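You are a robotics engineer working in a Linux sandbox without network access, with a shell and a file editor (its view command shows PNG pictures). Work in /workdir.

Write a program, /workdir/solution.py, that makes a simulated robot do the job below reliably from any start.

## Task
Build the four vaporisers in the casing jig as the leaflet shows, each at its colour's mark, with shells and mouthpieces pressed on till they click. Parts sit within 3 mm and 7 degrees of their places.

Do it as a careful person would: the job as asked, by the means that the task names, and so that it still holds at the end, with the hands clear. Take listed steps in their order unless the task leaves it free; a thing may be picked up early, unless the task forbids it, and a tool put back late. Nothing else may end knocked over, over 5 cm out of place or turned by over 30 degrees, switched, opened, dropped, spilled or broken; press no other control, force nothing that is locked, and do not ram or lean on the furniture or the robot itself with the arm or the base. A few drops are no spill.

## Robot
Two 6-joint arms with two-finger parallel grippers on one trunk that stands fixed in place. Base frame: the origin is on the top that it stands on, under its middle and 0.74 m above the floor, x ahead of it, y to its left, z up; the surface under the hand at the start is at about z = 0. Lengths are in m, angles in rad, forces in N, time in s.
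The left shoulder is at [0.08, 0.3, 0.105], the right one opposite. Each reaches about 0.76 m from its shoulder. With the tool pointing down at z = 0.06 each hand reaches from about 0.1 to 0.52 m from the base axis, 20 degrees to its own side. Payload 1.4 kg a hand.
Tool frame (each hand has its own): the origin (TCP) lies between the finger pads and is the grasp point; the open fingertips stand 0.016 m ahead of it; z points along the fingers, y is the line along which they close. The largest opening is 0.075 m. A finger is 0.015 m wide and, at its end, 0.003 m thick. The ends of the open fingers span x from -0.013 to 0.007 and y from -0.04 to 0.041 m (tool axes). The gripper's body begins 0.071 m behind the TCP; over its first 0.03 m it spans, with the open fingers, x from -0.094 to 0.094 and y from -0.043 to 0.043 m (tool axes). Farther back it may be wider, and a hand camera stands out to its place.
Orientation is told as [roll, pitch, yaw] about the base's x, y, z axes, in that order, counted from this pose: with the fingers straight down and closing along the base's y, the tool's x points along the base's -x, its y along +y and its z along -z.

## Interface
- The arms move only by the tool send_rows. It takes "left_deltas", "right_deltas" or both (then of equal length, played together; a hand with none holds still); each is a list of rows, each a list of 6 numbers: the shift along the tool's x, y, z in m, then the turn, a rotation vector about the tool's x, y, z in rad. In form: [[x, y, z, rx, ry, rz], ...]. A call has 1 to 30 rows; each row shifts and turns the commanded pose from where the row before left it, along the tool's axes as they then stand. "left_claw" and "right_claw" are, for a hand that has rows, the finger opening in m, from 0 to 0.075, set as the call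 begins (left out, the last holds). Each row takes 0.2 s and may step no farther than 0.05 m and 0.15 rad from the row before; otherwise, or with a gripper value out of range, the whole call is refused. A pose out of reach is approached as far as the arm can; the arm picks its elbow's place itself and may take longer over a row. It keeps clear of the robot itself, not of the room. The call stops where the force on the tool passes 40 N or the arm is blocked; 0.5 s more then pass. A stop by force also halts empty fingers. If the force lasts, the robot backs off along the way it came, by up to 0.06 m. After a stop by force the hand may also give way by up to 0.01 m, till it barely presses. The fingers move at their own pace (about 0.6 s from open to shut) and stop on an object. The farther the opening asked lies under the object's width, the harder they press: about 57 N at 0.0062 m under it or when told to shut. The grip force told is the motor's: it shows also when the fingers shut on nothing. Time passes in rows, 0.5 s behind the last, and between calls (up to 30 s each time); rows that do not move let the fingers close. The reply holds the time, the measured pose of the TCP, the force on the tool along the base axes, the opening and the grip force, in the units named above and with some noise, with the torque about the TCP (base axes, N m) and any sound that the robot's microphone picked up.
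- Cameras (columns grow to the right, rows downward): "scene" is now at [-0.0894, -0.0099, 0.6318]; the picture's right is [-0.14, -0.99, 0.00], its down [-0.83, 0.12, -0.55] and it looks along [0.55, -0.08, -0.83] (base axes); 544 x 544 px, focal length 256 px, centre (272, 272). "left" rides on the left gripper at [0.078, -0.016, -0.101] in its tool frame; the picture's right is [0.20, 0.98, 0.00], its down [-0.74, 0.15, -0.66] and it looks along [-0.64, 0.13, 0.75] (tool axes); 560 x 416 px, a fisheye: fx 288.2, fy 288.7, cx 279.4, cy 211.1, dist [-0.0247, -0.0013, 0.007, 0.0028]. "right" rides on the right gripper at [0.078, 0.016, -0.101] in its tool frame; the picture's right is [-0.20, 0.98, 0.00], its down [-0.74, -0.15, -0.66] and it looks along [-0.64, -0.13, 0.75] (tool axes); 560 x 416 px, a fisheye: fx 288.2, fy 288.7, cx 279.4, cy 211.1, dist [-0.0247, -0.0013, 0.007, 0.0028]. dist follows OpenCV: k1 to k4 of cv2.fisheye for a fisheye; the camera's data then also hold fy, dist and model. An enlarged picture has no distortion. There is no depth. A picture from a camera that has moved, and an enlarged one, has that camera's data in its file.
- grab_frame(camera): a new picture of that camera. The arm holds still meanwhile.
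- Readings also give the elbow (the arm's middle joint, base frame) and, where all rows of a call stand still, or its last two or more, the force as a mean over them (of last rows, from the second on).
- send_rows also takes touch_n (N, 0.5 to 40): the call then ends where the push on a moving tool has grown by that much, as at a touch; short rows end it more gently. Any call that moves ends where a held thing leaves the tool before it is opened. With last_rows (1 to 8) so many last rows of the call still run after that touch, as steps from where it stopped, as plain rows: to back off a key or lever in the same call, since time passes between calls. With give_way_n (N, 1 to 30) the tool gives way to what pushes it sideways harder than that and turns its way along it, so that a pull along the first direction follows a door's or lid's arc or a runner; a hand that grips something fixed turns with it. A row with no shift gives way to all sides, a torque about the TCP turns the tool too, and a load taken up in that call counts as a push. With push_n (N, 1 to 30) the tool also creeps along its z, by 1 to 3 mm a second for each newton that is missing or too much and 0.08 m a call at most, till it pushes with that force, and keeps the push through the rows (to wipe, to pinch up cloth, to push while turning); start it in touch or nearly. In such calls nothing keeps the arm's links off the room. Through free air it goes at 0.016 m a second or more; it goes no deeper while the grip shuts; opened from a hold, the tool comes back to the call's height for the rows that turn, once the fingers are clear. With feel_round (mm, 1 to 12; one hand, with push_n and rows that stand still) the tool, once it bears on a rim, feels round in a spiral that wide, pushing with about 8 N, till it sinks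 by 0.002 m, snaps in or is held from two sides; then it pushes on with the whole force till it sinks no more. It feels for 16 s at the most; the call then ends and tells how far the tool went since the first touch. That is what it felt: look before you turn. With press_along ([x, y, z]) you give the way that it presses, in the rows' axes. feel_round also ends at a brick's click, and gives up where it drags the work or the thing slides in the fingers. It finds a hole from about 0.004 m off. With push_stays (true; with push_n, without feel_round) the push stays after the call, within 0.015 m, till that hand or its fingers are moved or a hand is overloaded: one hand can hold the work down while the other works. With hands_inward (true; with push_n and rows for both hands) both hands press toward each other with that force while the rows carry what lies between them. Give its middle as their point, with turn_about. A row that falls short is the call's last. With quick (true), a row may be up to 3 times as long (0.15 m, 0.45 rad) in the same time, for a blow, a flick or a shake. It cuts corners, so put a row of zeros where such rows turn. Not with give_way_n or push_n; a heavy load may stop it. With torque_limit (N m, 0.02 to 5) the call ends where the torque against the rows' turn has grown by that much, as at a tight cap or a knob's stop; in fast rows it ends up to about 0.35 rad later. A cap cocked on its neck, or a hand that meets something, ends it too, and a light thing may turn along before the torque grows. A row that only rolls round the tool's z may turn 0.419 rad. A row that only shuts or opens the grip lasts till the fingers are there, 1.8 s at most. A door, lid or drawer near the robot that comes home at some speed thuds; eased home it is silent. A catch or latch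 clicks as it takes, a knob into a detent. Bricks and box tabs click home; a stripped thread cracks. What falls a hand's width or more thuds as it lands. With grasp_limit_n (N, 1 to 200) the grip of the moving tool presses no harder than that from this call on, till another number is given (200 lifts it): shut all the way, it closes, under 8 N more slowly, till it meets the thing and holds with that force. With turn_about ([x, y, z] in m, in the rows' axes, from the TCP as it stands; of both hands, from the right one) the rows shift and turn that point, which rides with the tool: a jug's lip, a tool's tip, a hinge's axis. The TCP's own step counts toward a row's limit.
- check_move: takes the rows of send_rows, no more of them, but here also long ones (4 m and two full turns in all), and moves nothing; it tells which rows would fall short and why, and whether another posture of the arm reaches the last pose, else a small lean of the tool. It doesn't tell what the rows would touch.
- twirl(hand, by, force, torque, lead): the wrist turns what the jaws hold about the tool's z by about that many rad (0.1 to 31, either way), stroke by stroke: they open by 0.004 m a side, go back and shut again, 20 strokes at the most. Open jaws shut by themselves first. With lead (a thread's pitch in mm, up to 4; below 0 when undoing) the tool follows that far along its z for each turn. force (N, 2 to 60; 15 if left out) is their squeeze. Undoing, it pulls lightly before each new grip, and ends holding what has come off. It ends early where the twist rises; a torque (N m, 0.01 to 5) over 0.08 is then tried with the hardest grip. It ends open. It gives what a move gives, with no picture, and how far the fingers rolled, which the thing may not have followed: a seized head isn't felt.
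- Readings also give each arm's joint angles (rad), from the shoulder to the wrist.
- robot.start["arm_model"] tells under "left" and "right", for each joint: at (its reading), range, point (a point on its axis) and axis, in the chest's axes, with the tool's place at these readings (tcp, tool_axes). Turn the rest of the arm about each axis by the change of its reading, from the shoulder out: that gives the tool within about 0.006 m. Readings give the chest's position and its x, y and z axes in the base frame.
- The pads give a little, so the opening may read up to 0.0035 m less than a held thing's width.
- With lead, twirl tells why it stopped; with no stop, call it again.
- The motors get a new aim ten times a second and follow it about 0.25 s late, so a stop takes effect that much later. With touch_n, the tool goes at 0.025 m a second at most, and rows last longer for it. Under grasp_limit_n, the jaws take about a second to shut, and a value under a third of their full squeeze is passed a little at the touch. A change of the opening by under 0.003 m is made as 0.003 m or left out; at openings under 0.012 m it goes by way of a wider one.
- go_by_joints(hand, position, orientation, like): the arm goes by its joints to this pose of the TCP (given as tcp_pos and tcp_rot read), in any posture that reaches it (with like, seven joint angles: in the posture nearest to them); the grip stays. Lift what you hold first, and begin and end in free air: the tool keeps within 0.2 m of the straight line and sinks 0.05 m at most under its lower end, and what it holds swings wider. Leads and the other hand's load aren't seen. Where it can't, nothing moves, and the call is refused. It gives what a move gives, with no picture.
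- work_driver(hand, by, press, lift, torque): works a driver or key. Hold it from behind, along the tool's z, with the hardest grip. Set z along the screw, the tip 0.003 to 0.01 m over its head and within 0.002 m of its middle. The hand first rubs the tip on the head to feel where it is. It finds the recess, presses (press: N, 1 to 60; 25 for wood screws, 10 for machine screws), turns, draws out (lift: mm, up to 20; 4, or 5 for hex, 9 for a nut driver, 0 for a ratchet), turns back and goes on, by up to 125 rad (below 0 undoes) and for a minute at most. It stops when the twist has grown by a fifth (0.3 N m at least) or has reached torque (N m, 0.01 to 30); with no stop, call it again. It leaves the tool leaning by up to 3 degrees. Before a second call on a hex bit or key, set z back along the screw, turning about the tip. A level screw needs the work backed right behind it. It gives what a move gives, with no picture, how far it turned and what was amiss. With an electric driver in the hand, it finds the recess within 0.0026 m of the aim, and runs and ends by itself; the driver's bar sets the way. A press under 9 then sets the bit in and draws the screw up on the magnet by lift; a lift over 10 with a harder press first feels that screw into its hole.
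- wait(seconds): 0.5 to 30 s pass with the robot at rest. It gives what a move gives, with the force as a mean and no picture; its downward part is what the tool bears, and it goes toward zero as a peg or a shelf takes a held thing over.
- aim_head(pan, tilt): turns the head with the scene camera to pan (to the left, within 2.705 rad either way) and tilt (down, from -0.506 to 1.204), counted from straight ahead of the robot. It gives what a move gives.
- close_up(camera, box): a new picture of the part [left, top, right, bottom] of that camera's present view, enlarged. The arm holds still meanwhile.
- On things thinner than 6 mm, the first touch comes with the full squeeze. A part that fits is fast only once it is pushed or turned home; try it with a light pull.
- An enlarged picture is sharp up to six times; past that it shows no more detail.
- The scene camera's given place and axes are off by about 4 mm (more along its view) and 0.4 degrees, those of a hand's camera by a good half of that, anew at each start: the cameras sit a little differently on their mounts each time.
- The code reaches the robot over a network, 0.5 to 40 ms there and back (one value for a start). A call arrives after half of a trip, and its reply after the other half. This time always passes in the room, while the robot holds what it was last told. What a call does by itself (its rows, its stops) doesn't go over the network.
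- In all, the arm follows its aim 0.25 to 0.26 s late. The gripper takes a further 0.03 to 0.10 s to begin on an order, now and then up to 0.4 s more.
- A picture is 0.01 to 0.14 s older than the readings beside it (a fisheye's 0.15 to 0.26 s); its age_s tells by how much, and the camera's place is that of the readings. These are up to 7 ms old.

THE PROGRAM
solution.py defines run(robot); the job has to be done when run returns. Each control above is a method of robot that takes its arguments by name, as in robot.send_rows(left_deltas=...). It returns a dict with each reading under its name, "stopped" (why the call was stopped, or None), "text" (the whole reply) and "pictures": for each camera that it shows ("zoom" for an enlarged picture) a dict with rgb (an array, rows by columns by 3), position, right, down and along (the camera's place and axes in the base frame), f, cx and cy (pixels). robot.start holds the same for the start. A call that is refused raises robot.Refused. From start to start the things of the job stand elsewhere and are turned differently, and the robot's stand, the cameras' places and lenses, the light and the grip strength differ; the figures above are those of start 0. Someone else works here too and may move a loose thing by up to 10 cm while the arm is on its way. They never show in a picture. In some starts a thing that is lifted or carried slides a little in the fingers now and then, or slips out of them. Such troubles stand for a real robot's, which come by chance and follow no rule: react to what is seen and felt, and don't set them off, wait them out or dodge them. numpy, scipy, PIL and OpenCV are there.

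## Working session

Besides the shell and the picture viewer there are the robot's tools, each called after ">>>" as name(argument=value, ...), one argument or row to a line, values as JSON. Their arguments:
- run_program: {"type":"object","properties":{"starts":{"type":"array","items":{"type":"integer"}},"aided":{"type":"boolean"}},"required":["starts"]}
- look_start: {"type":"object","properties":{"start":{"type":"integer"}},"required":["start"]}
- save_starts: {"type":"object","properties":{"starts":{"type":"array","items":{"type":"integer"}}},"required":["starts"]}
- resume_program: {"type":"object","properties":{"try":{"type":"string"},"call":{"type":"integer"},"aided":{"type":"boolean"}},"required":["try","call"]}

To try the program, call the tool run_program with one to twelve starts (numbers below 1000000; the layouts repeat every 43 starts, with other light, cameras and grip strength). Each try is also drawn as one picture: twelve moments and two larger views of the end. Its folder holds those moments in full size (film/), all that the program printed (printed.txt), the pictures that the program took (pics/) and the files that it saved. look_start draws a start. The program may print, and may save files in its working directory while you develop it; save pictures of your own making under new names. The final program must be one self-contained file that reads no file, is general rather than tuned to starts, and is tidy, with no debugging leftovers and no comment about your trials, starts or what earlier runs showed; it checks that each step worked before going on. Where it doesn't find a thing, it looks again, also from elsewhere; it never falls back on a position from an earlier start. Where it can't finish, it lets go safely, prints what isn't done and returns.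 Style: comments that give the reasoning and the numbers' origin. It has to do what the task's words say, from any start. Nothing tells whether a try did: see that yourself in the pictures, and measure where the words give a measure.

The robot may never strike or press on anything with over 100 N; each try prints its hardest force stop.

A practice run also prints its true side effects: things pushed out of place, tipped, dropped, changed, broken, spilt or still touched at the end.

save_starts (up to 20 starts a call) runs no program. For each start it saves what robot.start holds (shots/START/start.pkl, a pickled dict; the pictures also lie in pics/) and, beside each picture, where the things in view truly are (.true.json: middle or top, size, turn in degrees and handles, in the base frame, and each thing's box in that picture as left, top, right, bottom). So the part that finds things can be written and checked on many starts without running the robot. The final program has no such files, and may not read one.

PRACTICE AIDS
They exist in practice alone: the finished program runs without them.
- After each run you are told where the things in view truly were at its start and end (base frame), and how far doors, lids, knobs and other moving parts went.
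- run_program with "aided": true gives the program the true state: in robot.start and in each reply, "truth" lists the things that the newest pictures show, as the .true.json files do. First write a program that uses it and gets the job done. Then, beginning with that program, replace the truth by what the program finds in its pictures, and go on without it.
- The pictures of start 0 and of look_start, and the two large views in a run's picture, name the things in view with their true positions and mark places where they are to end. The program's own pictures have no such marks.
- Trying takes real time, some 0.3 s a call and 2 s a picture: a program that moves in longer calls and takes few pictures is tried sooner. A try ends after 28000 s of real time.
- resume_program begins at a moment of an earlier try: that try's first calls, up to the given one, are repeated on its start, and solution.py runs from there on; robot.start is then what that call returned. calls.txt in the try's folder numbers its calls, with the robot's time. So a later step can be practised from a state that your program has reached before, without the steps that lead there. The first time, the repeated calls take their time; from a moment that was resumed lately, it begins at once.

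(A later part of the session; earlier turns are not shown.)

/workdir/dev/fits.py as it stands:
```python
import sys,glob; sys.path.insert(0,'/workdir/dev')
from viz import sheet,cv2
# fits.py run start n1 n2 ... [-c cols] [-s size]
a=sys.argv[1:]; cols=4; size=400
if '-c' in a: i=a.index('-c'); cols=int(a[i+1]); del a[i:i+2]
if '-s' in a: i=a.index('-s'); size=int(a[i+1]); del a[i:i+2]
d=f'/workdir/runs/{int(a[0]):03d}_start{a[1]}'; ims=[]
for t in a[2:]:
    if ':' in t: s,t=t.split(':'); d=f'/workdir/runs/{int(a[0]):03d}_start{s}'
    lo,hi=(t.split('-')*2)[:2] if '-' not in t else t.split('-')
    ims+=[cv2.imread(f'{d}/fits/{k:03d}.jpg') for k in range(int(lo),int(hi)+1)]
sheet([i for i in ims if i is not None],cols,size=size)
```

```bash
cd /workdir && for s in 4 5 6 7 8 9; do echo "== $s"; grep -E "MOVE|REPLAN|TROUBLE|peck|lowered|snap" runs/021_start$s/dev.txt | awk '/MOVE|REPLAN/{m=($0 ~ /mouthpiece/)} m' | grep -v "press" | cut -c1-150; done 2>&1 | head -230
```

```text
== 4
 970 1720 MOVE blue mouthpiece right cost 6.2 width 38 height 9 lean 102 via tilt 111 at [ 280. -185.]
1018 1793 MOVE blue mouthpiece right cost 3.8 width 38 height 9 lean 60 via tilt 24 at [ 194. -116.]
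1064 1865 MOVE blue mouthpiece right cost 0.2 width 10 height 27 lean 12 final
1099 1907    peck 0 (-0.0 -0.4 7.2)mm (0.1 -0.1 0.1)deg [-1.2 -0.5 -1.1]
1104 1915    lowered True lip 5.0 (-1.2 -0.3 -0.0)mm (0.2 0.1 0.1)deg [0.2 2.2 5.6]
1107 1923    ! heard: snap
1110 1946 MOVE red mouthpiece right cost 6.2 width 38 height 9 lean 114 via tilt 111 at [ 445. -185.]
1144 2019 MOVE red mouthpiece right cost 4.2 width 38 height 9 lean 60 via tilt 24 at [ 194. -116.]
1187 2086 MOVE red mouthpiece left cost 0.7 width 10 height 27 lean 12 final
1220 2132    peck 0 (0.1 0.2 7.3)mm (0.3 -0.1 0.1)deg [-0.2 -1.3  0.1]
1225 2143    lowered True lip 5.0 (-0.5 -0.6 -0.4)mm (0.1 0.1 0.1)deg [-0.1 -2.3  6.9]
1228 2151    ! heard: snap
1232 2166 MOVE purple mouthpiece right cost 6.0 width 38 height 9 lean 108 via tilt 111 at [ 355. -200.]
1264 2221 MOVE purple mouthpiece right cost 3.7 width 38 height 9 lean 60 via tilt 24 at [ 194. -116.]
1300 2281 MOVE purple mouthpiece right cost 0.2 width 10 height 27 lean 12 final
1325 2318    peck 0 (-0.1 -0.1 6.3)mm (-0.2 0.2 -0.1)deg [ 0.1  0.6 -0.1]
1330 2326    lowered True lip 5.0 (-0.6 -0.1 -1.3)mm (-0.1 0.3 -0.0)deg [0.9 1.7 5.1]
1334 2334    ! heard: snap
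1338 2352 MOVE yellow mouthpiece right cost 6.5 width 38 height 9 lean 120 via tilt 111 at [ 445. -365.]
1364 2399 MOVE yellow mouthpiece right cost 4.0 width 38 height 9 lean 60 via tilt 24 at [ 445. -343.]
1400 2451 MOVE yellow mouthpiece right cost 0.6 width 10 height 27 lean 12 final
1418 2479    peck 0 (0.6 -0.1 7.5)mm (-0.1 -0.3 0.1)deg [ 0.2 -1.5 -1.4]
1424 2489    lowered True lip 5.0 (0.4 -0.5 -1.6)mm (-0.1 -0.6 0.0)deg [0.8 1.7 5.9]
1427 2497    ! heard: snap
== 5
1512 2615 MOVE blue mouthpiece right cost 0.3 width 10 height 27 lean 12 final
1546 2647    peck 0 (0.4 0.0 7.4)mm (0.1 -0.1 -0.0)deg [-0.2  0.1  0.4]
1550 2654    lowered True lip 5.0 (0.1 0.7 0.3)mm (0.1 0.0 -0.0)deg [-1.3 -0.7  5.9]
1553 2659    ! heard: snap
1557 2679 MOVE red mouthpiece right cost 3.5 width 38 height 9 lean 60 via tilt 24 at [ 475. -493.]
1594 2726 MOVE red mouthpiece right cost 0.1 width 10 height 27 lean 12 final
1619 2753    peck 0 (0.1 -0.0 6.4)mm (-0.0 -0.1 -0.1)deg [-0.4 -0.7 -0.5]
1623 2760    lowered True lip 5.0 (-0.2 0.5 1.4)mm (-0.2 -0.3 -0.2)deg [1.2 0.5 8.6]
1628 2768    ! heard: snap
1631 2783 MOVE purple mouthpiece right cost 4.6 width 38 height 9 lean 72 via tilt 24 at [ 243. -455.]
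1666 2833 MOVE purple mouthpiece right cost 0.6 width 10 height 27 lean 12 final
1683 2853 TROUBLE the purple mouthpiece slipped out of the right hand
1688 2867 MOVE purple mouthpiece right cost 0.9 width 38 height 9 lean 12 final
1708 2899    peck 0 (0.1 0.1 6.3)mm (0.1 0.1 0.3)deg [1.3 0.7 0.9]
1710 2902    lowered True lip 5.0 (-0.1 -0.9 3.5)mm (-0.2 0.0 0.1)deg [2.1 0.4 7.2]
1714 2910    peck 1 (0.1 -0.3 7.4)mm (0.1 0.2 0.1)deg [0.3 0.  0.1]
1717 2917    lowered True lip 5.0 (0.2 1.1 3.0)mm (0.2 0.2 0.1)deg [ 2.  -0.9  6.3]
1720 2925    peck 2 (-0.2 -1.3 7.2)mm (0.1 -0.1 0.1)deg [0.2 0.  0. ]
1723 2930    lowered True lip 5.0 (0.5 -1.7 3.6)mm (-0.0 -0.4 0.1)deg [1.1 0.6 4.8]
1727 2938    peck 3 (0.0 1.2 6.4)mm (-0.2 0.0 0.0)deg [ 0.5 -0.6 -0.4]
1728 2940    lowered True lip 5.0 (-0.0 2.0 4.0)mm (-0.1 -0.0 -0.1)deg [ 1.1 -0.3  5.3]
1731 2947    peck 4 (1.2 0.2 6.9)mm (0.1 -0.1 -0.0)deg [ 1.6 -0.3  1.3]
1734 2952    lowered True lip 5.0 (-0.1 0.3 2.6)mm (-0.2 0.3 -0.1)deg [-1.4  0.3  6.2]
1750 2985    peck 5 (-0.8 0.0 6.7)mm (0.1 0.0 -0.0)deg [-1.5 -0.3 -0.7]
1752 2988    lowered True lip 5.0 (-0.7 -1.3 3.4)mm (-0.1 -0.1 -0.0)deg [ 0.7 -0.6  5.8]
1756 2997    peck 6 (-0.6 -2.5 7.1)mm (-0.1 0.1 0.1)deg [ 0.1  0.7 -0.8]
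1758 3001    lowered True lip 5.0 (0.1 -3.1 3.5)mm (-0.3 0.1 0.2)deg [ 0.6 -0.2  4. ]
1761 3006    peck 7 (0.3 2.1 7.6)mm (0.1 -0.4 0.0)deg [0.7 0.8 0.2]
1764 3013    lowered True lip 5.0 (0.0 2.2 3.3)mm (0.1 -0.3 0.1)deg [ 1.1 -0.3  7.7]
1768 3021    peck 8 (0.8 -1.6 7.3)mm (-0.1 -0.2 -0.3)deg [-0.4  0.5 -0.2]
1770 3025    lowered True lip 5.0 (0.8 -2.8 3.4)mm (-0.3 -0.1 -0.2)deg [ 1.3 -0.2  6.9]
1773 3033    peck 9 (-0.6 1.5 7.0)mm (-0.1 -0.1 0.2)deg [-0.8 -0.4 -0.6]
1776 3041    lowered True lip 5.0 (-0.5 1.6 3.7)mm (0.0 -0.1 0.2)deg [ 1.5 -0.4  8.7]
1781 3052    peck 10 (-1.5 -1.0 6.0)mm (0.0 0.0 0.2)deg [-0.7  1.  -0.4]
1784 3057    lowered True lip 5.0 (0.0 -2.8 3.2)mm (-0.3 -0.6 0.3)deg [0.5 1.  6.8]
1789 3066    peck 11 (1.4 0.4 7.5)mm (-0.2 -0.1 -0.1)deg [-1.1 -0.4 -0.5]
1791 3071    lowered True lip 5.0 (1.5 1.3 3.4)mm (-0.2 -0.1 -0.1)deg [ 0.3 -0.1  6.6]
1794 3078 TROUBLE the purple mouthpiece does not go home
1794 3081 REPLAN purple mouthpiece right cost 2.3 width 38 height 0 lean 13 via tilt 0 at [ 385. -470.]
1818 3128 MOVE purple mouthpiece right cost 2.1 width 10 height 27 lean 12 final
1845 3161    peck 0 (0.0 0.5 7.1)mm (0.1 0.0 -0.2)deg [-0.4  0.2  1. ]
1849 3169    lowered True lip 5.0 (0.2 0.8 -0.2)mm (0.1 0.0 -0.2)deg [0.7 0.2 5.4]
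1852 3175    ! heard: snap
1856 3185 MOVE yellow mouthpiece right cost 6.1 width 38 height 9 lean 114 via tilt 111 at [ 407. -397.]
1881 3221 MOVE yellow mouthpiece right cost 3.8 width 38 height 9 lean 72 via tilt 24 at [ 370. -448.]
1906 3257 MOVE yellow mouthpiece right cost 0.1 width 10 height 27 lean 12 final
1924 3285    peck 0 (-0.2 -0.0 7.0)mm (-0.2 0.2 -0.1)deg [0.3 0.5 0.2]
1929 3294    lowered True lip 5.0 (0.7 -0.7 -0.2)mm (-0.3 -0.1 -0.1)deg [0.4 0.4 7. ]
1932 3301    ! heard: snap
== 6
2086 3542 MOVE yellow mouthpiece right cost 1.2 width 24 height 9 lean 12 final
2124 3581    peck 0 (-0.1 -0.2 6.8)mm (0.0 -0.0 -0.0)deg [ 0.5  1.8 -0.1]
2129 3589    lowered True lip 5.0 (0.6 0.3 -0.1)mm (-0.3 -0.3 0.0)deg [1.5 1.9 6.4]
2146 3620    peck 1 (-0.3 0.3 6.8)mm (-0.1 -0.1 -0.1)deg [ 0.4 -1.5 -1.3]
2151 3629    lowered True lip 5.0 (0.3 -0.1 -0.1)mm (-0.2 -0.3 -0.2)deg [1.2 1.  4. ]
2166 3655 TROUBLE the yellow mouthpiece does not go home
2175 3691 MOVE yellow mouthpiece left cost 0.1 width 10 height 27 lean 12 final
2208 3718    lowered True lip 5.0 (1.1 -0.7 -0.6)mm (0.0 -0.3 -1.5)deg [ 1.3 -1.1  6. ]
2212 3724    ! heard: snap
2215 3744 MOVE red mouthpiece left cost 3.9 width 38 height 9 lean 60 via tilt 24 at [239. 304.]
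2257 3800 MOVE red mouthpiece left cost 0.2 width 10 height 27 lean 12 final
2284 3831    peck 0 (-0.0 -0.3 7.4)mm (-0.2 -0.3 -0.1)deg [-0.5  1.3 -1.3]
2288 3838    lowered True lip 5.0 (0.2 -0.9 -1.4)mm (-0.2 0.3 0.2)deg [-0.3 -1.6  7.8]
2292 3844    ! heard: snap
2296 3859 MOVE blue mouthpiece right cost 6.6 width 38 height 9 lean 132 via tilt 111 at [ 258. -183.]
2326 3899 MOVE blue mouthpiece left cost 4.9 width 38 height 9 lean 60 via tilt 24 at [239. 304.]
2368 3951 MOVE blue mouthpiece left cost 0.1 width 10 height 27 lean 12 final
2391 3982    peck 0 (-0.2 -0.1 6.5)mm (0.1 0.1 0.1)deg [ 0.2 -1.  -0.1]
2395 3988    lowered True lip 5.0 (-0.8 -0.3 -0.0)mm (-0.0 0.3 0.1)deg [ 0.8 -1.9  4. ]
2399 3995    ! heard: snap
== 7
1065 1857 MOVE yellow mouthpiece right cost 2.0 width 24 height 9 lean 18 final
1105 1903    peck 0 (0.4 -0.6 7.7)mm (0.1 -0.2 0.1)deg [-3.  -3.5 -1.3]
1111 1919    lowered True lip 5.0 (1.0 -0.8 -0.0)mm (-0.3 -0.6 0.2)deg [1.3 1.3 7.3]
1129 1981    peck 1 (0.3 -0.2 8.3)mm (-0.1 -0.3 0.2)deg [ 0.4  0.4 -0.6]
1135 1996    lowered True lip 5.0 (1.2 -0.9 -1.2)mm (-0.6 -0.9 0.2)deg [0.7 1.7 4.6]
1155 2045 TROUBLE the yellow mouthpiece does not go home
1165 2094 MOVE yellow mouthpiece left cost 0.3 width 10 height 27 lean 12 final
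1200 2128    lowered True lip 5.0 (0.6 -0.0 -0.3)mm (-0.1 -0.3 -0.1)deg [ 0.5 -0.1  6.8]
1203 2134    ! heard: snap
1207 2158 MOVE blue mouthpiece left cost 3.8 width 38 height 9 lean 60 via tilt 24 at [ 181. -166.]
1246 2226 MOVE blue mouthpiece left cost 0.2 width 10 height 27 lean 12 final
1276 2263    peck 0 (-0.0 0.4 6.8)mm (-0.0 -0.1 0.1)deg [ 0.2 -0.4  0.2]
1280 2271    lowered True lip 5.0 (0.7 0.5 -0.1)mm (0.0 -0.3 0.2)deg [-0.4 -1.6  5.7]
1285 2281    ! heard: snap
1288 2308 MOVE purple mouthpiece right cost 3.7 width 38 height 9 lean 72 via tilt 24 at [ 318. -125.]
1330 2370 MOVE purple mouthpiece right cost 0.2 width 10 height 27 lean 12 final
1354 2405    peck 0 (0.4 0.1 7.3)mm (-0.2 -0.1 -0.1)deg [ 1.   0.3 -0.2]
1359 2414    lowered True lip 5.0 (0.0 -0.4 -0.4)mm (-0.4 -0.4 -0.1)deg [-2.2 -2.   4. ]
1362 2421    ! heard: snap
1366 2441 MOVE red mouthpiece right cost 3.7 width 38 height 9 lean 60 via tilt 24 at [179. -56.]
1397 2489 MOVE red mouthpiece left cost 0.2 width 10 height 27 lean 12 final
1424 2529    peck 0 (-0.8 -0.3 7.3)mm (-0.1 -0.2 -0.1)deg [1.1 0.1 0.7]
1427 2536    lowered True lip 5.0 (-0.4 1.0 -0.0)mm (0.2 -0.4 -0.1)deg [ 0.8 -0.4  4.3]
1432 2543    ! heard: snap
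== 8
 873 1544 MOVE yellow mouthpiece right cost 3.8 width 38 height 9 lean 72 via tilt 24 at [ 411. -314.]
 913 1605 MOVE yellow mouthpiece right cost 0.5 width 10 height 27 lean 12 final
 944 1641    peck 0 (-0.1 -0.1 6.6)mm (0.1 0.1 -0.3)deg [1.  0.3 0.3]
 949 1651    lowered True lip 5.0 (0.9 -1.2 -1.3)mm (-0.0 -0.1 -0.3)deg [0.9 0.7 6.2]
 953 1658    ! heard: snap
 956 1678 MOVE purple mouthpiece right cost 3.9 width 38 height 9 lean 72 via tilt 24 at [194. -71.]
1004 1763 MOVE purple mouthpiece right cost 0.2 width 10 height 27 lean 12 final
1034 1801    peck 0 (0.1 0.2 6.4)mm (0.1 0.1 -0.2)deg [1.1 1.4 1. ]
1038 1809    lowered True lip 5.0 (-0.9 0.5 -0.9)mm (0.3 0.3 -0.3)deg [1.9 1.1 5.9]
1042 1818    ! heard: snap
1046 1835 MOVE blue mouthpiece left cost 6.1 width 38 height 9 lean 150 via tilt 111 at [183. -52.]
1081 1893 MOVE blue mouthpiece right cost 4.3 width 38 height 9 lean 60 via tilt 24 at [ 239. -236.]
1124 1967 MOVE blue mouthpiece right cost 1.0 width 38 height 9 lean 12 final
1149 2016    peck 0 (-0.3 0.7 7.0)mm (0.1 -0.2 -0.1)deg [-0.3 -1.1 -0.8]
1151 2020    lowered True lip 5.0 (0.8 -0.6 4.0)mm (-0.2 -0.4 -0.1)deg [0.8 0.9 4.5]
1154 2031    peck 1 (-0.1 -0.5 7.3)mm (-0.2 -0.0 0.0)deg [0.1 0.7 0.7]
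1158 2037    lowered True lip 5.0 (0.8 -1.1 2.9)mm (-0.4 -0.3 0.1)deg [1.2 1.6 5.9]
1163 2047    peck 2 (0.1 0.8 6.8)mm (-0.0 0.1 -0.0)deg [0.  0.6 0.3]
1166 2054    lowered True lip 5.0 (0.5 0.0 2.9)mm (-0.1 0.1 -0.0)deg [1.8 1.2 5.1]
1169 2061    peck 3 (-0.3 -1.5 7.1)mm (-0.1 -0.0 0.1)deg [-1.  -0.5 -1. ]
1172 2069    lowered True lip 5.0 (-0.1 -2.4 2.5)mm (-0.1 -0.0 0.1)deg [0.7 1.1 5.2]
1190 2121    peck 4 (-1.4 0.3 7.5)mm (0.1 0.3 0.2)deg [-1.2 -0.7  3.8]
1191 2123    lowered True lip 5.0 (-0.9 -0.2 6.3)mm (0.1 0.4 0.2)deg [-0.7  0.8 11.1]
1194 2131    peck 5 (0.9 0.1 7.2)mm (0.1 0.1 0.1)deg [0.  1.5 5.6]
1195 2133    lowered True lip 5.0 (0.7 -0.8 6.4)mm (0.1 0.1 0.1)deg [-0.2  1.1  9.5]
1199 2144    peck 6 (0.8 2.4 6.8)mm (0.1 -0.2 0.1)deg [ 0.1  1.6 -0.5]
1200 2147    lowered True lip 5.0 (0.2 2.3 5.3)mm (0.2 -0.1 0.2)deg [1.7 0.8 6.7]
1205 2158    peck 7 (-0.9 -1.5 7.1)mm (0.0 -0.2 -0.3)deg [-2.  -0.5 -0.4]
1206 2160    lowered True lip 5.0 (0.1 -2.5 5.3)mm (-0.1 -0.2 -0.3)deg [0.  0.5 4.4]
1210 2172 TROUBLE the blue shell is no longer in its place
1210 2177 REPLAN blue mouthpiece right cost 1.8 width 38 height 0 lean 12 via tilt 0 at [ 235. -230.]
1218 2198 TROUBLE the right arm stopped on its way: stopped in row 11 (right hand): the force on the tool passed its limit at 48 N (the readings are f
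1218 2203 REPLAN blue mouthpiece right cost 1.8 width 38 height 0 lean 12 via tilt 0 at [ 235. -230.]
1223 2216 TROUBLE the right arm stopped on its way: stopped in row 2 (right hand): the force on the tool passed its limit at 46 N (the readings are fr
1223 2221 REPLAN blue mouthpiece right cost 1.8 width 38 height 0 lean 12 via tilt 0 at [ 235. -230.]
1229 2235 TROUBLE the right arm stopped on its way: stopped in row 2 (right hand): the force on the tool passed its limit at 44 N (the readings are fr
1327 2400 TROUBLE no end cap that is still needed can be found
1353 2444 TROUBLE no free way for the left arm
1423 2559 TROUBLE no end cap that is still needed can be found
1665 2945 MOVE red mouthpiece right cost 6.4 width 38 height 9 lean 102 via tilt 111 at [ 422. -243.]
1697 2974    ! heard: snap
1701 2989 MOVE red mouthpiece right cost 5.1 width 38 height 9 lean 60 via tilt 24 at [106.  81.]
1734 3041 MOVE red mouthpiece left cost 0.4 width 10 height 27 lean 12 final
1756 3073    peck 0 (0.5 0.2 7.2)mm (-0.0 -0.2 -0.1)deg [ 1.6 -1.5  0.5]
1759 3079    lowered True lip 5.0 (-1.8 1.4 2.6)mm (0.4 0.3 0.1)deg [-0.6  0.7  6. ]
1765 3092    ! heard: snap
== 9
1214 2186 MOVE purple mouthpiece right cost 3.7 width 38 height 9 lean 60 via tilt 24 at [ 265. -282.]
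1262 2264 MOVE purple mouthpiece right cost 0.3 width 10 height 27 lean 12 final
1299 2310    peck 0 (0.6 -0.2 7.4)mm (0.3 0.2 -0.2)deg [-0.5  0.1  0.1]
1302 2317    lowered True lip 5.0 (-0.1 0.2 0.4)mm (0.5 0.3 0.1)deg [1.2 1.1 4.5]
1306 2324    ! heard: snap
1309 2350 MOVE yellow mouthpiece right cost 4.8 width 38 height 9 lean 72 via tilt 24 at [190. -72.]
1360 2444 MOVE yellow mouthpiece left cost 0.3 width 10 height 27 lean 12 final
1394 2486    peck 0 (0.2 -0.2 7.2)mm (-0.2 0.0 0.2)deg [-0.8  1.   0.1]
1398 2493    lowered True lip 5.0 (-0.5 -0.5 0.2)mm (-0.3 0.2 0.2)deg [ 0.4 -1.2  5.7]
1402 2503    ! heard: snap
1406 2529 MOVE red mouthpiece right cost 6.1 width 38 height 9 lean 102 via tilt 111 at [ 445. -200.]
1446 2582 MOVE red mouthpiece right cost 4.0 width 38 height 9 lean 72 via tilt 24 at [194. -71.]
1488 2642 MOVE red mouthpiece left cost 0.2 width 10 height 27 lean 12 final
1521 2679    peck 0 (0.2 -0.2 7.2)mm (-0.2 -0.2 0.1)deg [ 0.3 -0.3  0.5]
1525 2685    lowered True lip 5.0 (-0.3 -0.3 0.5)mm (0.0 -0.4 0.2)deg [ 1.1 -0.6  6.3]
1528 2691    ! heard: snap
1532 2702 MOVE blue mouthpiece right cost 6.5 width 38 height 9 lean 108 via tilt 111 at [ 415. -215.]
1563 2744 MOVE blue mouthpiece right cost 4.0 width 38 height 9 lean 60 via tilt 24 at [ 441. -269.]
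1591 2782 MOVE blue mouthpiece right cost 0.4 width 10 height 27 lean 12 final
1610 2811    peck 0 (-0.0 0.3 6.9)mm (0.1 0.2 0.4)deg [1.6 1.1 0.5]
1614 2819    lowered True lip 5.0 (0.8 -0.2 0.3)mm (-0.1 -0.0 -0.0)deg [1.8 0.9 3.6]
1618 2829    ! heard: snap
```

```bash
cd /workdir && for s in 4 5 6 7 8 9; do echo "== $s"; grep -E "MOVE|REPLAN|TROUBLE|peck|lowered|snap" runs/021_start$s/dev.txt | awk '/MOVE|REPLAN/{m=($0 ~ /shell/)} m' | grep -v "press" | grep -vE "via tilt|peck 0" | cut -c1-130; done 2>&1 | head -150
```

```text
== 4
 469  831 MOVE yellow shell left cost 0.7 width 24 height 48 lean 12 final
 504  886    lowered False lip 63.5 (0.4 0.8 57.7)mm (0.4 -0.5 -0.2)deg [-0.4  0.4  0.6]
 515  910    lowered True lip 7.4 (-1.0 -0.1 -0.5)mm (-0.1 -0.2 -0.1)deg [ 0.1 -0.5  5.7]
 519  917    ! heard: snap
 574 1022 MOVE blue shell right cost 0.6 width 24 height 48 lean 12 final
 607 1071    lowered False lip 63.5 (-0.1 0.1 56.6)mm (-0.0 -0.1 0.3)deg [1.3 0.2 0.6]
 618 1089    lowered True lip 7.4 (0.0 -0.4 -0.3)mm (0.1 0.1 -0.1)deg [0.5 0.5 6.3]
 621 1095    ! heard: snap
 672 1195 MOVE red shell left cost 0.5 width 24 height 48 lean 12 final
 707 1241    lowered False lip 63.5 (-0.8 -1.1 56.5)mm (-0.0 0.1 0.0)deg [-0.4 -1.1  0.3]
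 716 1259    lowered True lip 7.4 (0.3 -0.3 -1.0)mm (-0.0 0.0 -0.1)deg [-1.3  1.1  6.4]
 720 1265    ! heard: snap
 792 1388 MOVE purple shell right cost 0.4 width 24 height 60 lean 12 final
 821 1428    lowered False lip 63.5 (-0.2 -0.4 56.6)mm (0.0 -0.2 -0.0)deg [0.2 0.3 0.2]
 831 1446    lowered True lip 7.4 (-0.9 -0.6 -0.6)mm (0.1 -0.0 0.4)deg [1.5 0.4 3.7]
 836 1454    ! heard: snap
== 5
 662 1165 MOVE blue shell right cost 0.5 width 38 height 60 lean 12 final
 696 1207    lowered False lip 63.5 (-0.4 0.4 56.9)mm (0.3 -0.1 0.1)deg [0.6 0.5 0.5]
 706 1224    lowered True lip 7.4 (0.1 -0.8 -0.8)mm (-0.1 -0.0 0.1)deg [0.5 0.7 7.5]
 708 1228    ! heard: snap
 744 1288 MOVE yellow shell right cost 0.4 width 24 height 60 lean 12 final
 773 1331    lowered False lip 63.5 (0.0 0.2 55.8)mm (0.1 0.0 -0.0)deg [-0.4  0.8 -0.5]
 782 1347    lowered True lip 7.4 (-0.4 0.3 -0.9)mm (0.1 0.2 -0.1)deg [-0.3 -0.6  5.5]
 786 1354    ! heard: snap
 822 1419 MOVE purple shell right cost 0.5 width 38 height 60 lean 12 final
 840 1438 TROUBLE the purple shell slipped out of the right hand
1049 1772 MOVE purple shell right cost 1.0 width 24 height 36 lean 12 final
1086 1827    lowered False lip 63.5 (-0.1 -0.6 55.8)mm (-0.3 -0.4 -0.1)deg [ 1.5 -1.1  0.7]
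1098 1851    lowered True lip 7.4 (1.0 -0.5 -0.7)mm (-0.3 0.1 -0.1)deg [1.9 0.8 7.2]
1100 1857    ! heard: snap
1161 1965 MOVE red shell right cost 0.3 width 24 height 60 lean 12 final
1186 2015    lowered False lip 63.5 (-1.7 2.1 57.4)mm (0.4 0.5 0.2)deg [0.9 0.6 4. ]
1197 2038    lowered True lip 7.4 (0.0 0.9 -1.3)mm (0.2 0.0 -0.1)deg [1.2 0.7 6.9]
1200 2043    ! heard: snap
== 6
 683 1218 MOVE yellow shell left cost 0.2 width 24 height 60 lean 12 final
 732 1269    lowered False lip 63.5 (0.1 -0.1 55.8)mm (-0.1 0.1 -0.1)deg [ 0.2 -0.5  0.5]
 742 1288    lowered True lip 7.4 (-0.6 -0.5 -0.2)mm (-0.0 -0.3 -0.1)deg [-0.1 -0.3  5. ]
 746 1296    ! heard: snap
 849 1494 MOVE purple shell left cost 0.6 width 24 height 48 lean 12 final
 903 1555    lowered False lip 63.5 (1.4 1.3 54.7)mm (0.3 -0.3 0.0)deg [ 1.4 -1.5 -0.5]
 912 1571    lowered True lip 7.4 (0.0 0.4 -1.7)mm (0.1 0.0 0.3)deg [ 0.1 -0.5  4.6]
 917 1579    ! heard: snap
1006 1754 MOVE red shell left cost 0.3 width 24 height 60 lean 12 final
1048 1801    lowered False lip 63.5 (-0.5 -0.5 55.8)mm (-0.2 0.1 0.4)deg [ 1.1 -0.6  0.5]
1058 1818    lowered False lip 7.4 (0.6 0.5 -4.2)mm (0.3 -0.3 0.0)deg [ 0.1 -0.6 -0.2]
1078 1852    peck 1 (-0.1 -0.0 9.1)mm (0.0 0.2 0.2)deg [ 0.6 -0.3  0.5]
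1084 1865    lowered False lip 7.4 (-1.5 0.1 -3.7)mm (0.1 0.2 0.3)deg [ 0.1  0.3 -0.1]
1107 1905 TROUBLE the red shell does not go home
1476 2573 MOVE red shell left cost 0.6 width 38 height 60 lean 12 final
1525 2610    lowered False lip 63.5 (0.8 0.3 56.7)mm (-0.3 -0.0 0.0)deg [-0.3 -0.4 -0.5]
1537 2628    lowered True lip 7.4 (-0.7 -0.6 -1.1)mm (-0.1 -0.1 0.1)deg [ 0.3 -1.  11.2]
1541 2633    ! heard: snap
1595 2715 MOVE blue shell left cost 0.3 width 24 height 60 lean 12 final
1621 2749    lowered False lip 63.5 (0.2 0.1 56.1)mm (0.1 0.2 -0.2)deg [-1.   0.3 -1. ]
1633 2766    lowered True lip 7.4 (0.1 -0.3 -0.7)mm (-0.1 0.3 0.1)deg [-0.3 -0.3  5.2]
1636 2771    ! heard: snap
== 7
 492  880 MOVE red shell left cost 0.5 width 24 height 60 lean 12 final
 523  923    lowered False lip 63.5 (-0.9 0.5 57.6)mm (0.3 -0.1 0.1)deg [-0.2  0.3  0.5]
 534  942    lowered True lip 7.4 (-0.8 -0.0 -0.5)mm (-0.1 0.0 0.1)deg [1.2 0.8 4.3]
 537  948    ! heard: snap
 601 1062 MOVE yellow shell left cost 0.4 width 24 height 60 lean 12 final
 635 1107    lowered False lip 63.5 (-0.4 -0.4 56.6)mm (-0.2 -0.1 -0.0)deg [ 0.1 -0.2 -0.2]
 647 1128    lowered True lip 7.4 (-0.3 -0.5 -0.3)mm (0.1 -0.1 -0.1)deg [0.  0.2 6.6]
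 650 1133    ! heard: snap
 714 1238 MOVE blue shell left cost 0.5 width 24 height 60 lean 12 final
 745 1282    lowered False lip 63.5 (0.1 0.3 56.0)mm (-0.1 -0.1 0.2)deg [-0.2 -0.6  0.9]
 755 1299    lowered True lip 7.4 (0.6 -0.2 -0.8)mm (-0.0 0.1 -0.0)deg [ 0.2 -1.3  5.5]
 758 1304    ! heard: snap
 826 1416 MOVE purple shell right cost 0.5 width 24 height 48 lean 12 final
 860 1461    lowered False lip 63.5 (0.1 0.4 56.0)mm (0.2 -0.1 0.2)deg [0.7 0.5 0.2]
 870 1480    lowered True lip 7.4 (0.6 0.5 -0.9)mm (0.0 -0.1 -0.2)deg [0.9 1.8 5.9]
 874 1485    ! heard: snap
== 8
 408  751 MOVE red shell left cost 0.7 width 24 height 48 lean 12 final
 439  790    lowered False lip 63.5 (-1.0 0.9 56.7)mm (0.0 0.3 0.0)deg [ 0.1 -0.7 -0.5]
 450  809    lowered True lip 7.4 (-0.8 0.3 0.0)mm (-0.2 0.0 0.1)deg [-0.4 -0.7  3.8]
 454  814    ! heard: snap
 457  830 MOVE yellow shell left cost 0.9 width 24 height 36 lean 12 final
 490  880    lowered False lip 63.5 (0.5 0.3 56.6)mm (-0.2 0.2 0.4)deg [ 0.4 -0.7 -0.7]
 500  899    lowered True lip 7.4 (0.6 -0.5 -0.4)mm (0.0 -0.2 0.4)deg [ 0.5 -1.6  6.2]
 503  905    ! heard: snap
 545  979 MOVE blue shell right cost 0.5 width 24 height 48 lean 12 final
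 580 1029    lowered False lip 63.5 (0.4 0.5 57.1)mm (0.2 -0.2 -0.3)deg [ 0.9 -0.2  0.9]
 591 1050    lowered True lip 7.4 (0.5 -0.4 -0.7)mm (-0.1 -0.1 -0.2)deg [1.  0.4 4.9]
 594 1056    ! heard: snap
 665 1182 MOVE purple shell right cost 0.5 width 24 height 60 lean 12 final
 701 1233    lowered True lip 63.5 (-0.8 5.3 59.6)mm (1.4 0.6 -0.2)deg [2.1 0.  8. ]
 707 1244    peck 1 (0.3 -0.1 64.9)mm (-0.1 -0.1 -0.1)deg [-0.1 -1.3 -0.5]
 712 1251    lowered False lip 63.5 (-0.1 -0.4 56.5)mm (-0.1 -0.1 -0.0)deg [0.  0.4 1.1]
 723 1273    lowered True lip 7.4 (0.6 0.1 -0.9)mm (0.1 -0.2 -0.4)deg [0.6 0.2 4.6]
 727 1279    ! heard: snap
== 9
 392  722 TROUBLE no end cap that is still needed can be gripped
 698 1240 MOVE yellow shell left cost 0.6 width 24 height 48 lean 12 final
 738 1296    lowered True lip 63.5 (0.4 0.1 59.6)mm (0.2 -0.4 -0.1)deg [ 0.2 -1.7  7.6]
 743 1305    peck 1 (-0.6 -0.4 65.2)mm (-0.3 0.2 -0.2)deg [ 0.2  0.5 -1.5]
 748 1312    lowered False lip 63.5 (-0.6 -0.6 55.4)mm (-0.3 0.2 -0.2)deg [1.1 0.  0.8]
 759 1333    lowered True lip 7.4 (0.5 -0.4 -1.2)mm (0.1 -0.1 0.2)deg [ 0.1 -0.4  7.9]
 761 1336    ! heard: snap
 796 1401 MOVE red shell left cost 0.4 width 24 height 60 lean 12 final
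 827 1441    lowered True lip 63.5 (-2.3 -2.2 58.7)mm (-0.3 0.4 -0.1)deg [ 0.2 -0.7  7.1]
 837 1460    lowered True lip 7.4 (-0.5 -0.1 -0.8)mm (0.0 0.1 0.3)deg [ 1.7 -2.1  6.6]
 840 1466    ! heard: snap
 901 1584 MOVE blue shell right cost 0.8 width 24 height 36 lean 12 final
 924 1623 MOVE blue shell right cost 0.9 width 24 height 36 lean 12 final
 949 1662    lowered False lip 63.5 (-0.2 0.6 54.6)mm (0.2 -0.0 0.0)deg [0.8 0.8 1.1]
 959 1682    lowered True lip 7.4 (0.1 -0.1 -0.9)mm (-0.0 0.1 0.4)deg [1.2 1.4 8.6]
 962 1688    ! heard: snap
1029 1796 MOVE purple shell right cost 0.7 width 24 height 48 lean 12 final
1055 1834    lowered False lip 63.5 (-0.8 -0.9 57.3)mm (0.0 -0.1 0.1)deg [1.  0.3 0.6]
1066 1858    lowered True lip 7.4 (-1.2 -1.0 -0.7)mm (0.0 0.3 0.2)deg [0.3 0.2 3.9]
1069 1864    ! heard: snap
```

```bash
cd /workdir && awk '$1>=2124 && $1<=2167' runs/021_start6/dev.txt | grep -E "press|lowered|peck" | cut -c1-130 | head -40
```

```text
2124 3581    peck 0 (-0.1 -0.2 6.8)mm (0.0 -0.0 -0.0)deg [ 0.5  1.8 -0.1]
2129 3589    lowered True lip 5.0 (0.6 0.3 -0.1)mm (-0.3 -0.3 0.0)deg [1.5 1.9 6.4]
2130 3591       press (0.1 0.1 -1.3)mm (0.0 0.0 0.0)deg [-1.  -1.4  8.4] []
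2132 3593       press (0.2 0.2 -2.1)mm (0.0 0.0 0.0)deg [-0.7 -1.2 12. ] []
2133 3595       press (-0.4 -0.1 -2.6)mm (0.0 0.0 0.0)deg [ 1.   1.3 18.5] []
2134 3597       press (0.3 -0.4 -3.2)mm (0.0 0.0 0.0)deg [-0.1 -0.1 21.3] []
2135 3599       press (0.7 -2.1 -5.4)mm (0.0 0.0 0.0)deg [-0.2 -0.3 26.1] []
2136 3601       press (0.4 -2.4 -7.4)mm (0.0 0.0 0.0)deg [ 0.1  0.1 27.7] []
2137 3603       press (-0.8 -1.8 -9.8)mm (0.0 0.0 0.0)deg [-0.5 -1.  28.4] []
2139 3605       press (0.3 -2.6 -10.7)mm (0.0 0.0 0.0)deg [-0.7 -1.6 34. ] []
2140 3607       press (1.0 -2.8 -11.3)mm (0.0 0.0 0.0)deg [-1.3 -1.6 37.1] []
2146 3620    peck 1 (-0.3 0.3 6.8)mm (-0.1 -0.1 -0.1)deg [ 0.4 -1.5 -1.3]
2151 3629    lowered True lip 5.0 (0.3 -0.1 -0.1)mm (-0.2 -0.3 -0.2)deg [1.2 1.  4. ]
2152 3631       press (-0.4 0.0 -0.7)mm (0.0 0.0 0.0)deg [1.1 0.1 6.8] []
2153 3633       press (0.4 -0.7 -1.6)mm (0.0 0.0 0.0)deg [ 0.2  1.  13.7] []
2154 3635       press (0.6 -0.8 -2.4)mm (0.0 0.0 0.0)deg [ 0.6  0.5 18. ] []
2155 3637       press (0.6 -0.9 -3.3)mm (0.0 0.0 0.0)deg [ 0.4  0.7 22.4] []
2156 3640       press (-0.0 -1.5 -5.3)mm (0.0 0.0 0.0)deg [-0.8 -1.3 24.7] []
2158 3642       press (0.4 -2.4 -6.5)mm (0.0 0.0 0.0)deg [ 0.   1.2 27.6] []
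2159 3644       press (0.1 -2.7 -9.7)mm (0.0 0.0 0.0)deg [-0.6  0.  29.2] []
2160 3646       press (0.2 -2.6 -10.7)mm (0.0 0.0 0.0)deg [-0.2  1.  34.2] []
```

```bash
cd /workdir && awk '$1>=1040 && $1<=1480' runs/021_start6/dev.txt | grep -vE "sink|jig \(|in hand|base" | cut -c1-190 | head -120
```

```text
1040 1786    CK 626 hover red shell
1040 1788    #128 aim sup 0.91 n 322 sup 0.87 n 232 sup 0.87 n 112 sup 0.75 n 123
1042 1793    #129 aim sup 0.90 n 293 sup 0.84 n 236 sup 0.83 n 64 sup 0.72 n 126
1043 1795    peck 0 (0.2 -0.0 65.0)mm (-0.1 -0.0 0.4)deg [ 1.2 -0.1 -0.1]
1048 1801    lowered False lip 63.5 (-0.5 -0.5 55.8)mm (-0.2 0.1 0.4)deg [ 1.1 -0.6  0.5]
1050 1807    #130 aim sup 0.85 n 227 sup 0.92 n 238
1052 1809    peck 0 (-0.0 0.1 9.9)mm (0.2 -0.1 0.1)deg [-0.1 -0.3  0.7]
1058 1818    lowered False lip 7.4 (0.6 0.5 -4.2)mm (0.3 -0.3 0.0)deg [ 0.1 -0.6 -0.2]
1059 1820       press (-0.7 0.3 -5.6)mm (0.0 0.0 0.0)deg [-0.5  0.   3.1] []
1061 1822       press (-1.3 0.2 -5.6)mm (0.0 0.0 0.0)deg [ 0.9 -0.8  7. ] []
1062 1823       press (-1.4 0.5 -5.9)mm (0.0 0.0 0.0)deg [ 0.1 -0.3 12. ] []
1063 1825       press (-1.6 0.7 -6.0)mm (0.0 0.0 0.0)deg [-0.2 -1.3 16.3] []
1064 1826       press (-1.8 0.9 -6.7)mm (0.0 0.0 0.0)deg [-0.4 -0.5 18.2] []
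1065 1828       press (-3.3 0.7 -8.3)mm (0.0 0.0 0.0)deg [ 0.  -0.1 23.1] []
1066 1830       press (-3.9 2.3 -10.0)mm (0.0 0.0 0.0)deg [-1.  -2.5 23.8] []
1067 1832       press (-4.8 1.8 -11.2)mm (0.0 0.0 0.0)deg [ 0.4 -0.3 25.8] []
1069 1834       press (-4.7 1.3 -11.7)mm (0.0 0.0 0.0)deg [ 0.1 -1.2 26.9] []
1070 1836       press (-5.0 0.6 -12.3)mm (0.0 0.0 0.0)deg [ 0.7 -1.4 30.7] []
1071 1838       press (-5.2 -0.1 -12.8)mm (0.0 0.0 0.0)deg [ 0.9 -1.6 35.6] []
1075 1848    #131 aim sup 0.85 n 223 sup 0.93 n 238
1078 1852    peck 1 (-0.1 -0.0 9.1)mm (0.0 0.2 0.2)deg [ 0.6 -0.3  0.5]
1084 1865    lowered False lip 7.4 (-1.5 0.1 -3.7)mm (0.1 0.2 0.3)deg [ 0.1  0.3 -0.1]
1086 1867       press (-0.5 -0.8 -5.2)mm (0.0 0.0 0.0)deg [-0.5  0.   1.9] []
1087 1869       press (-0.8 -0.2 -5.7)mm (0.0 0.0 0.0)deg [ 1.2 -0.2  9.6] []
1088 1871       press (-0.7 0.2 -6.2)mm (0.0 0.0 0.0)deg [-1.7  0.  11.5] []
1089 1874       press (-1.1 0.1 -6.5)mm (0.0 0.0 0.0)deg [ 0.6 -0.3 17.8] []
1090 1876       press (-1.4 0.6 -6.9)mm (0.0 0.0 0.0)deg [-0.2 -1.  18.7] []
1091 1879       press (-2.9 1.5 -8.5)mm (0.0 0.0 0.0)deg [ 0.  -1.1 22.2] []
1092 1881       press (-3.8 3.1 -10.5)mm (0.0 0.0 0.0)deg [ 0.8 -0.9 23.4] []
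1094 1883       press (-4.8 3.2 -10.8)mm (0.0 0.0 0.0)deg [ 0.5 -2.  26.8] []
1095 1885       press (-5.3 2.8 -11.7)mm (0.0 0.0 0.0)deg [-0.8 -2.  27.8] []
1096 1887       press (-5.6 -1.0 -13.7)mm (0.0 0.0 0.0)deg [ 0.5 -2.8 25.2] []
1097 1889       press (-5.3 -5.6 -16.6)mm (0.0 0.0 0.0)deg [-0.5 -4.3 23.6] []
1098 1891       press (-5.5 -7.1 -17.6)mm (0.0 0.0 0.0)deg [ 0.3 -4.6 26.1] []
1099 1893       press (-5.7 -7.1 -18.1)mm (0.0 0.0 0.0)deg [ 0.2 -4.2 32.3] []
1100 1896       press (-6.0 -7.3 -18.6)mm (0.0 0.0 0.0)deg [ 0.2 -4.4 36.3] []
1107 1905 TROUBLE the red shell does not go home
1112 1915 jig support 0.939162306663726
1112 1916 rack 0.9453843713727975 (0.2 -0.1 -0.1)mm (-0.0 -0.0 -0.1)deg
1112 1916 leaflet 1.0 (3.1 0.1 -0.5)mm (-0.0 0.0 0.0)deg
1112 1916 lid 0.9950083194675541 (0.1 1.7 0.1)mm (0.0 -0.0 -0.1)deg
1112 1916    doubt core 0.35 91 (3.5 -7.2 1.4)mm (-0.7 -0.5 -2.8)deg
1117 1922    #132 built sup 0.89 n 303 sup 0.38 n 293
1117 1922    built (0.6 -0.3 -0.7)mm (-1.3 0.8 -6.3)deg mark 0.00 [('red shell', [0.253, 0.129, 0.045], 10, 90.0)]
1117 1923    #133 on its way sup 0.50 n 295
1117 1923    at (1.2 -0.7 2.8)mm (-2.1 6.5 -7.0)deg
1117 1924    #134 built sup 0.89 n 303 sup 0.38 n 231
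1117 1924    built (0.9 0.4 0.0)mm (-0.5 0.0 0.7)deg mark 0.10 [('padded core', [0.254, -0.053, 0.049], 0, -90.0), ('padded core', [0.253, 0.009, 0.049], 0, -89.0)]
1122 1932    #135 built sup 0.84 n 353 sup 0.11 n 300
1122 1932    built (0.0 -0.2 -0.1)mm (-0.2 -0.0 -1.0)deg mark 0.00 [('red shell', [0.253, 0.129, 0.045], 10, 90.0)]
1122 1934    #136 on its way sup 0.50 n 269
1122 1934    at (0.5 1.1 2.3)mm (-2.0 10.2 -0.6)deg
1122 1934    #137 built sup 0.84 n 353 sup 0.13 n 258
1122 1934    built (1.5 -0.1 -0.5)mm (0.1 1.1 -0.4)deg mark -0.19 [('padded core', [0.254, -0.053, 0.049], 0, -90.0), ('padded core', [0.253, 0.009, 0.049], 0, -89.0)]
1122 1934    #138 built sup 0.84 n 353 sup 0.23 n 185
1122 1934    built (-0.2 0.3 0.7)mm (-0.0 -0.1 0.9)deg mark 0.00 [('red end cap', [0.216, 0.143, 0.018], 90, 47.0)]
1122 1939    #139 scene; missing ['red end cap', 'core', 'red shell']
1134 1958 found red end cap [214. 143.  18.] tilt 90 
1134 1961    #140 scene; missing ['core', 'red shell']
1150 1979    #141 scene; missing ['core', 'red shell']
1152 1989    #142 scene; missing ['core', 'red shell']
1158 2004    #143 scene; missing ['core', 'red shell']
1167 2014    doubt blue shell 0.44 146 (0.1 0.2 -1.0)mm (-0.1 0.7 -0.0)deg
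1167 2034 found red shell [253. 130.  42.] tilt 11 askew
1167 2034 found blue shell [308. 113.  12.] tilt 90 askew
1167 2034    #144 scene; missing ['core']
1193 2055    #145 scene; missing ['core']
1199 2067    #146 scene; missing ['core']
1206 2075    #147 scene; missing ['core']
1214 2089    #148 scene; missing ['core']
1221 2097    #149 scene; missing ['core']
1221 2097    CK 739 stock
1221 2107 MOVE red shell left cost 2.0 width 24 height 60 lean 54 via tilt 0 at [340. 280.]
1235 2120    band 0.00 0.95
1235 2120    #150 red shell sup 0.94 n 231
1235 2120    sharp 0.86 surprise 1.2 (-0.8 -1.2 2.1)mm (1.2 -1.4 -0.3)deg
1237 2123    closing (0.8 0.4 0.1)mm (-0.2 0.1 -0.0)deg [ 0.8 -0.6  0.2]
1238 2124    width 22.6 of 24.0 51.0 [0.67 0.39 1.12]
1240 2129    #151 held sup 0.97 n 160
1240 2130    carry 9 rows, top 160
1243 2134    #152 held sup 0.99 n 154
1243 2134    CK 750 over place red shell
1250 2147    band 0.00 0.44
1250 2147    #153 red shell sup 0.86 n 256
1250 2147    sharp 0.66 surprise 1.4 (0.7 0.4 -0.1)mm (0.7 1.0 1.8)deg
1250 2154 MOVE red end cap left cost 3.9 width 38 height 8 lean 66 via tilt 30 at [238. 305.]
1264 2167    #154 red end cap sup 0.99 n 203
1264 2167    sharp 0.80 surprise 1.1 (1.7 -1.0 -1.5)mm (0.1 -0.4 0.6)deg
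1267 2170    closing (0.3 0.4 -0.0)mm (0.2 0.1 -0.2)deg [ 1.1 -1.8  0. ]
1268 2172    width 36.7 of 38.0 50.8 [-0.2   0.22  0.  ]
1270 2176    #155 held sup 0.94 n 190
1270 2178    carry 12 rows, top 134
1274 2185    #156 held sup 0.95 n 191
1274 2185    CK 768 over place red end cap
1282 2199    #157 red end cap sup 0.74 n 228
1282 2199    sharp 0.62 surprise 2.8 (-0.6 0.5 -3.2)mm (0.9 0.1 0.3)deg
1282 2201    #158 scene; missing ['red end cap']
1282 2203    #159 scene; missing ['red end cap']
1282 2205 MOVE red end cap left cost -0.2 width 24 height 8 lean 0 final
1291 2215    #160 red end cap sup 0.93 n 225
1291 2215    sharp 0.81 surprise 0.9 (0.5 0.4 0.5)mm (-0.2 0.1 0.1)deg
1294 2218    closing (0.3 0.5 0.4)mm (0.1 -0.0 -0.1)deg [-1.1  0.8 -0.2]
1295 2219    width 22.6 of 24.0 51.4 [-0.5  -0.25  0.43]
1297 2224    #161 held sup 0.95 n 193
1297 2242    carry 21 rows, top 68
1310 2250    CK 789 hover red end cap
1310 2252    #162 aim sup 0.98 n 207 sup 0.88 n 194
1311 2258    #163 aim sup 0.98 n 211 sup 0.90 n 193
1314 2263    peck 0 (-0.3 -0.1 8.6)mm (-0.3 -0.1 -0.1)deg [ 0.4 -0.2 -1.1]
1320 2272    lowered True lip 5.9 (-1.1 -0.5 -0.0)mm (-0.4 0.2 -0.1)deg [ 0.2 -0.9  8.5]
1324 2277    #164 built sup 0.99 n 324 sup 0.91 n 201
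1324 2277    built (0.2 -0.3 -0.7)mm (-0.1 0.3 0.1)deg mark 0.00 [('red end cap', [0.253, 0.133, 0.015], 0, -90.0)]
1324 2277    CK 806 built red end cap
1331 2293 jig support 0.9895579905856698
1331 2294 rack 0.8470366702861291 (0.1 -0.1 -0.1)mm (-0.0 -0.0 0.0)deg
1331 2294 leaflet 1.0 (3.1 0.1 -0.4)mm (-0.0 0.0 0.0)deg
1331 2294 lid 0.9950083194675541 (0.0 1.7 0.1)mm (0.0 -0.0 -0.1)deg
1331 2294    doubt blue shell 0.28 151 (1.2 0.8 1.4)mm (-2.3 0.3 -1.8)deg
1338 2302    #165 built sup 1.00 n 276 sup 0.22 n 226
1338 2302    built (-1.1 1.0 0.2)mm (-0.9 -0.7 0.8)deg mark 0.07 [('padded core', [0.254, -0.053, 0.049], 0, -90.0), ('padded core', [0.253, 0.009, 0.049], 0, -89.0)]
```

```bash
cd /workdir && python3 dev/fits.py 021 6 128-133 -c 3 -s 500; awk '$1>=930 && $1<=1040' runs/021_start6/dev.txt | grep -E "MOVE|REPLAN|TROUBLE|doubt|scene;|   [!?] |carry|base" | cut -c1-170
```

```text
 954 1644    carry 5 rows, top 64
 963 1685 MOVE red shell left cost 2.6 width 38 height 60 lean 66 via tilt 0 at [310. 235.]
 996 1714    carry 19 rows, top 109
1006 1754 MOVE red shell left cost 0.3 width 24 height 60 lean 12 final
1037 1783    carry 8 rows, top 213
1040 1788    base (0.0 -0.2 -0.1)mm (-0.1 -0.2 0.5)deg
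1040 1788    base (-0.2 1.1 -0.9)mm (-0.0 -0.0 0.1)deg
```

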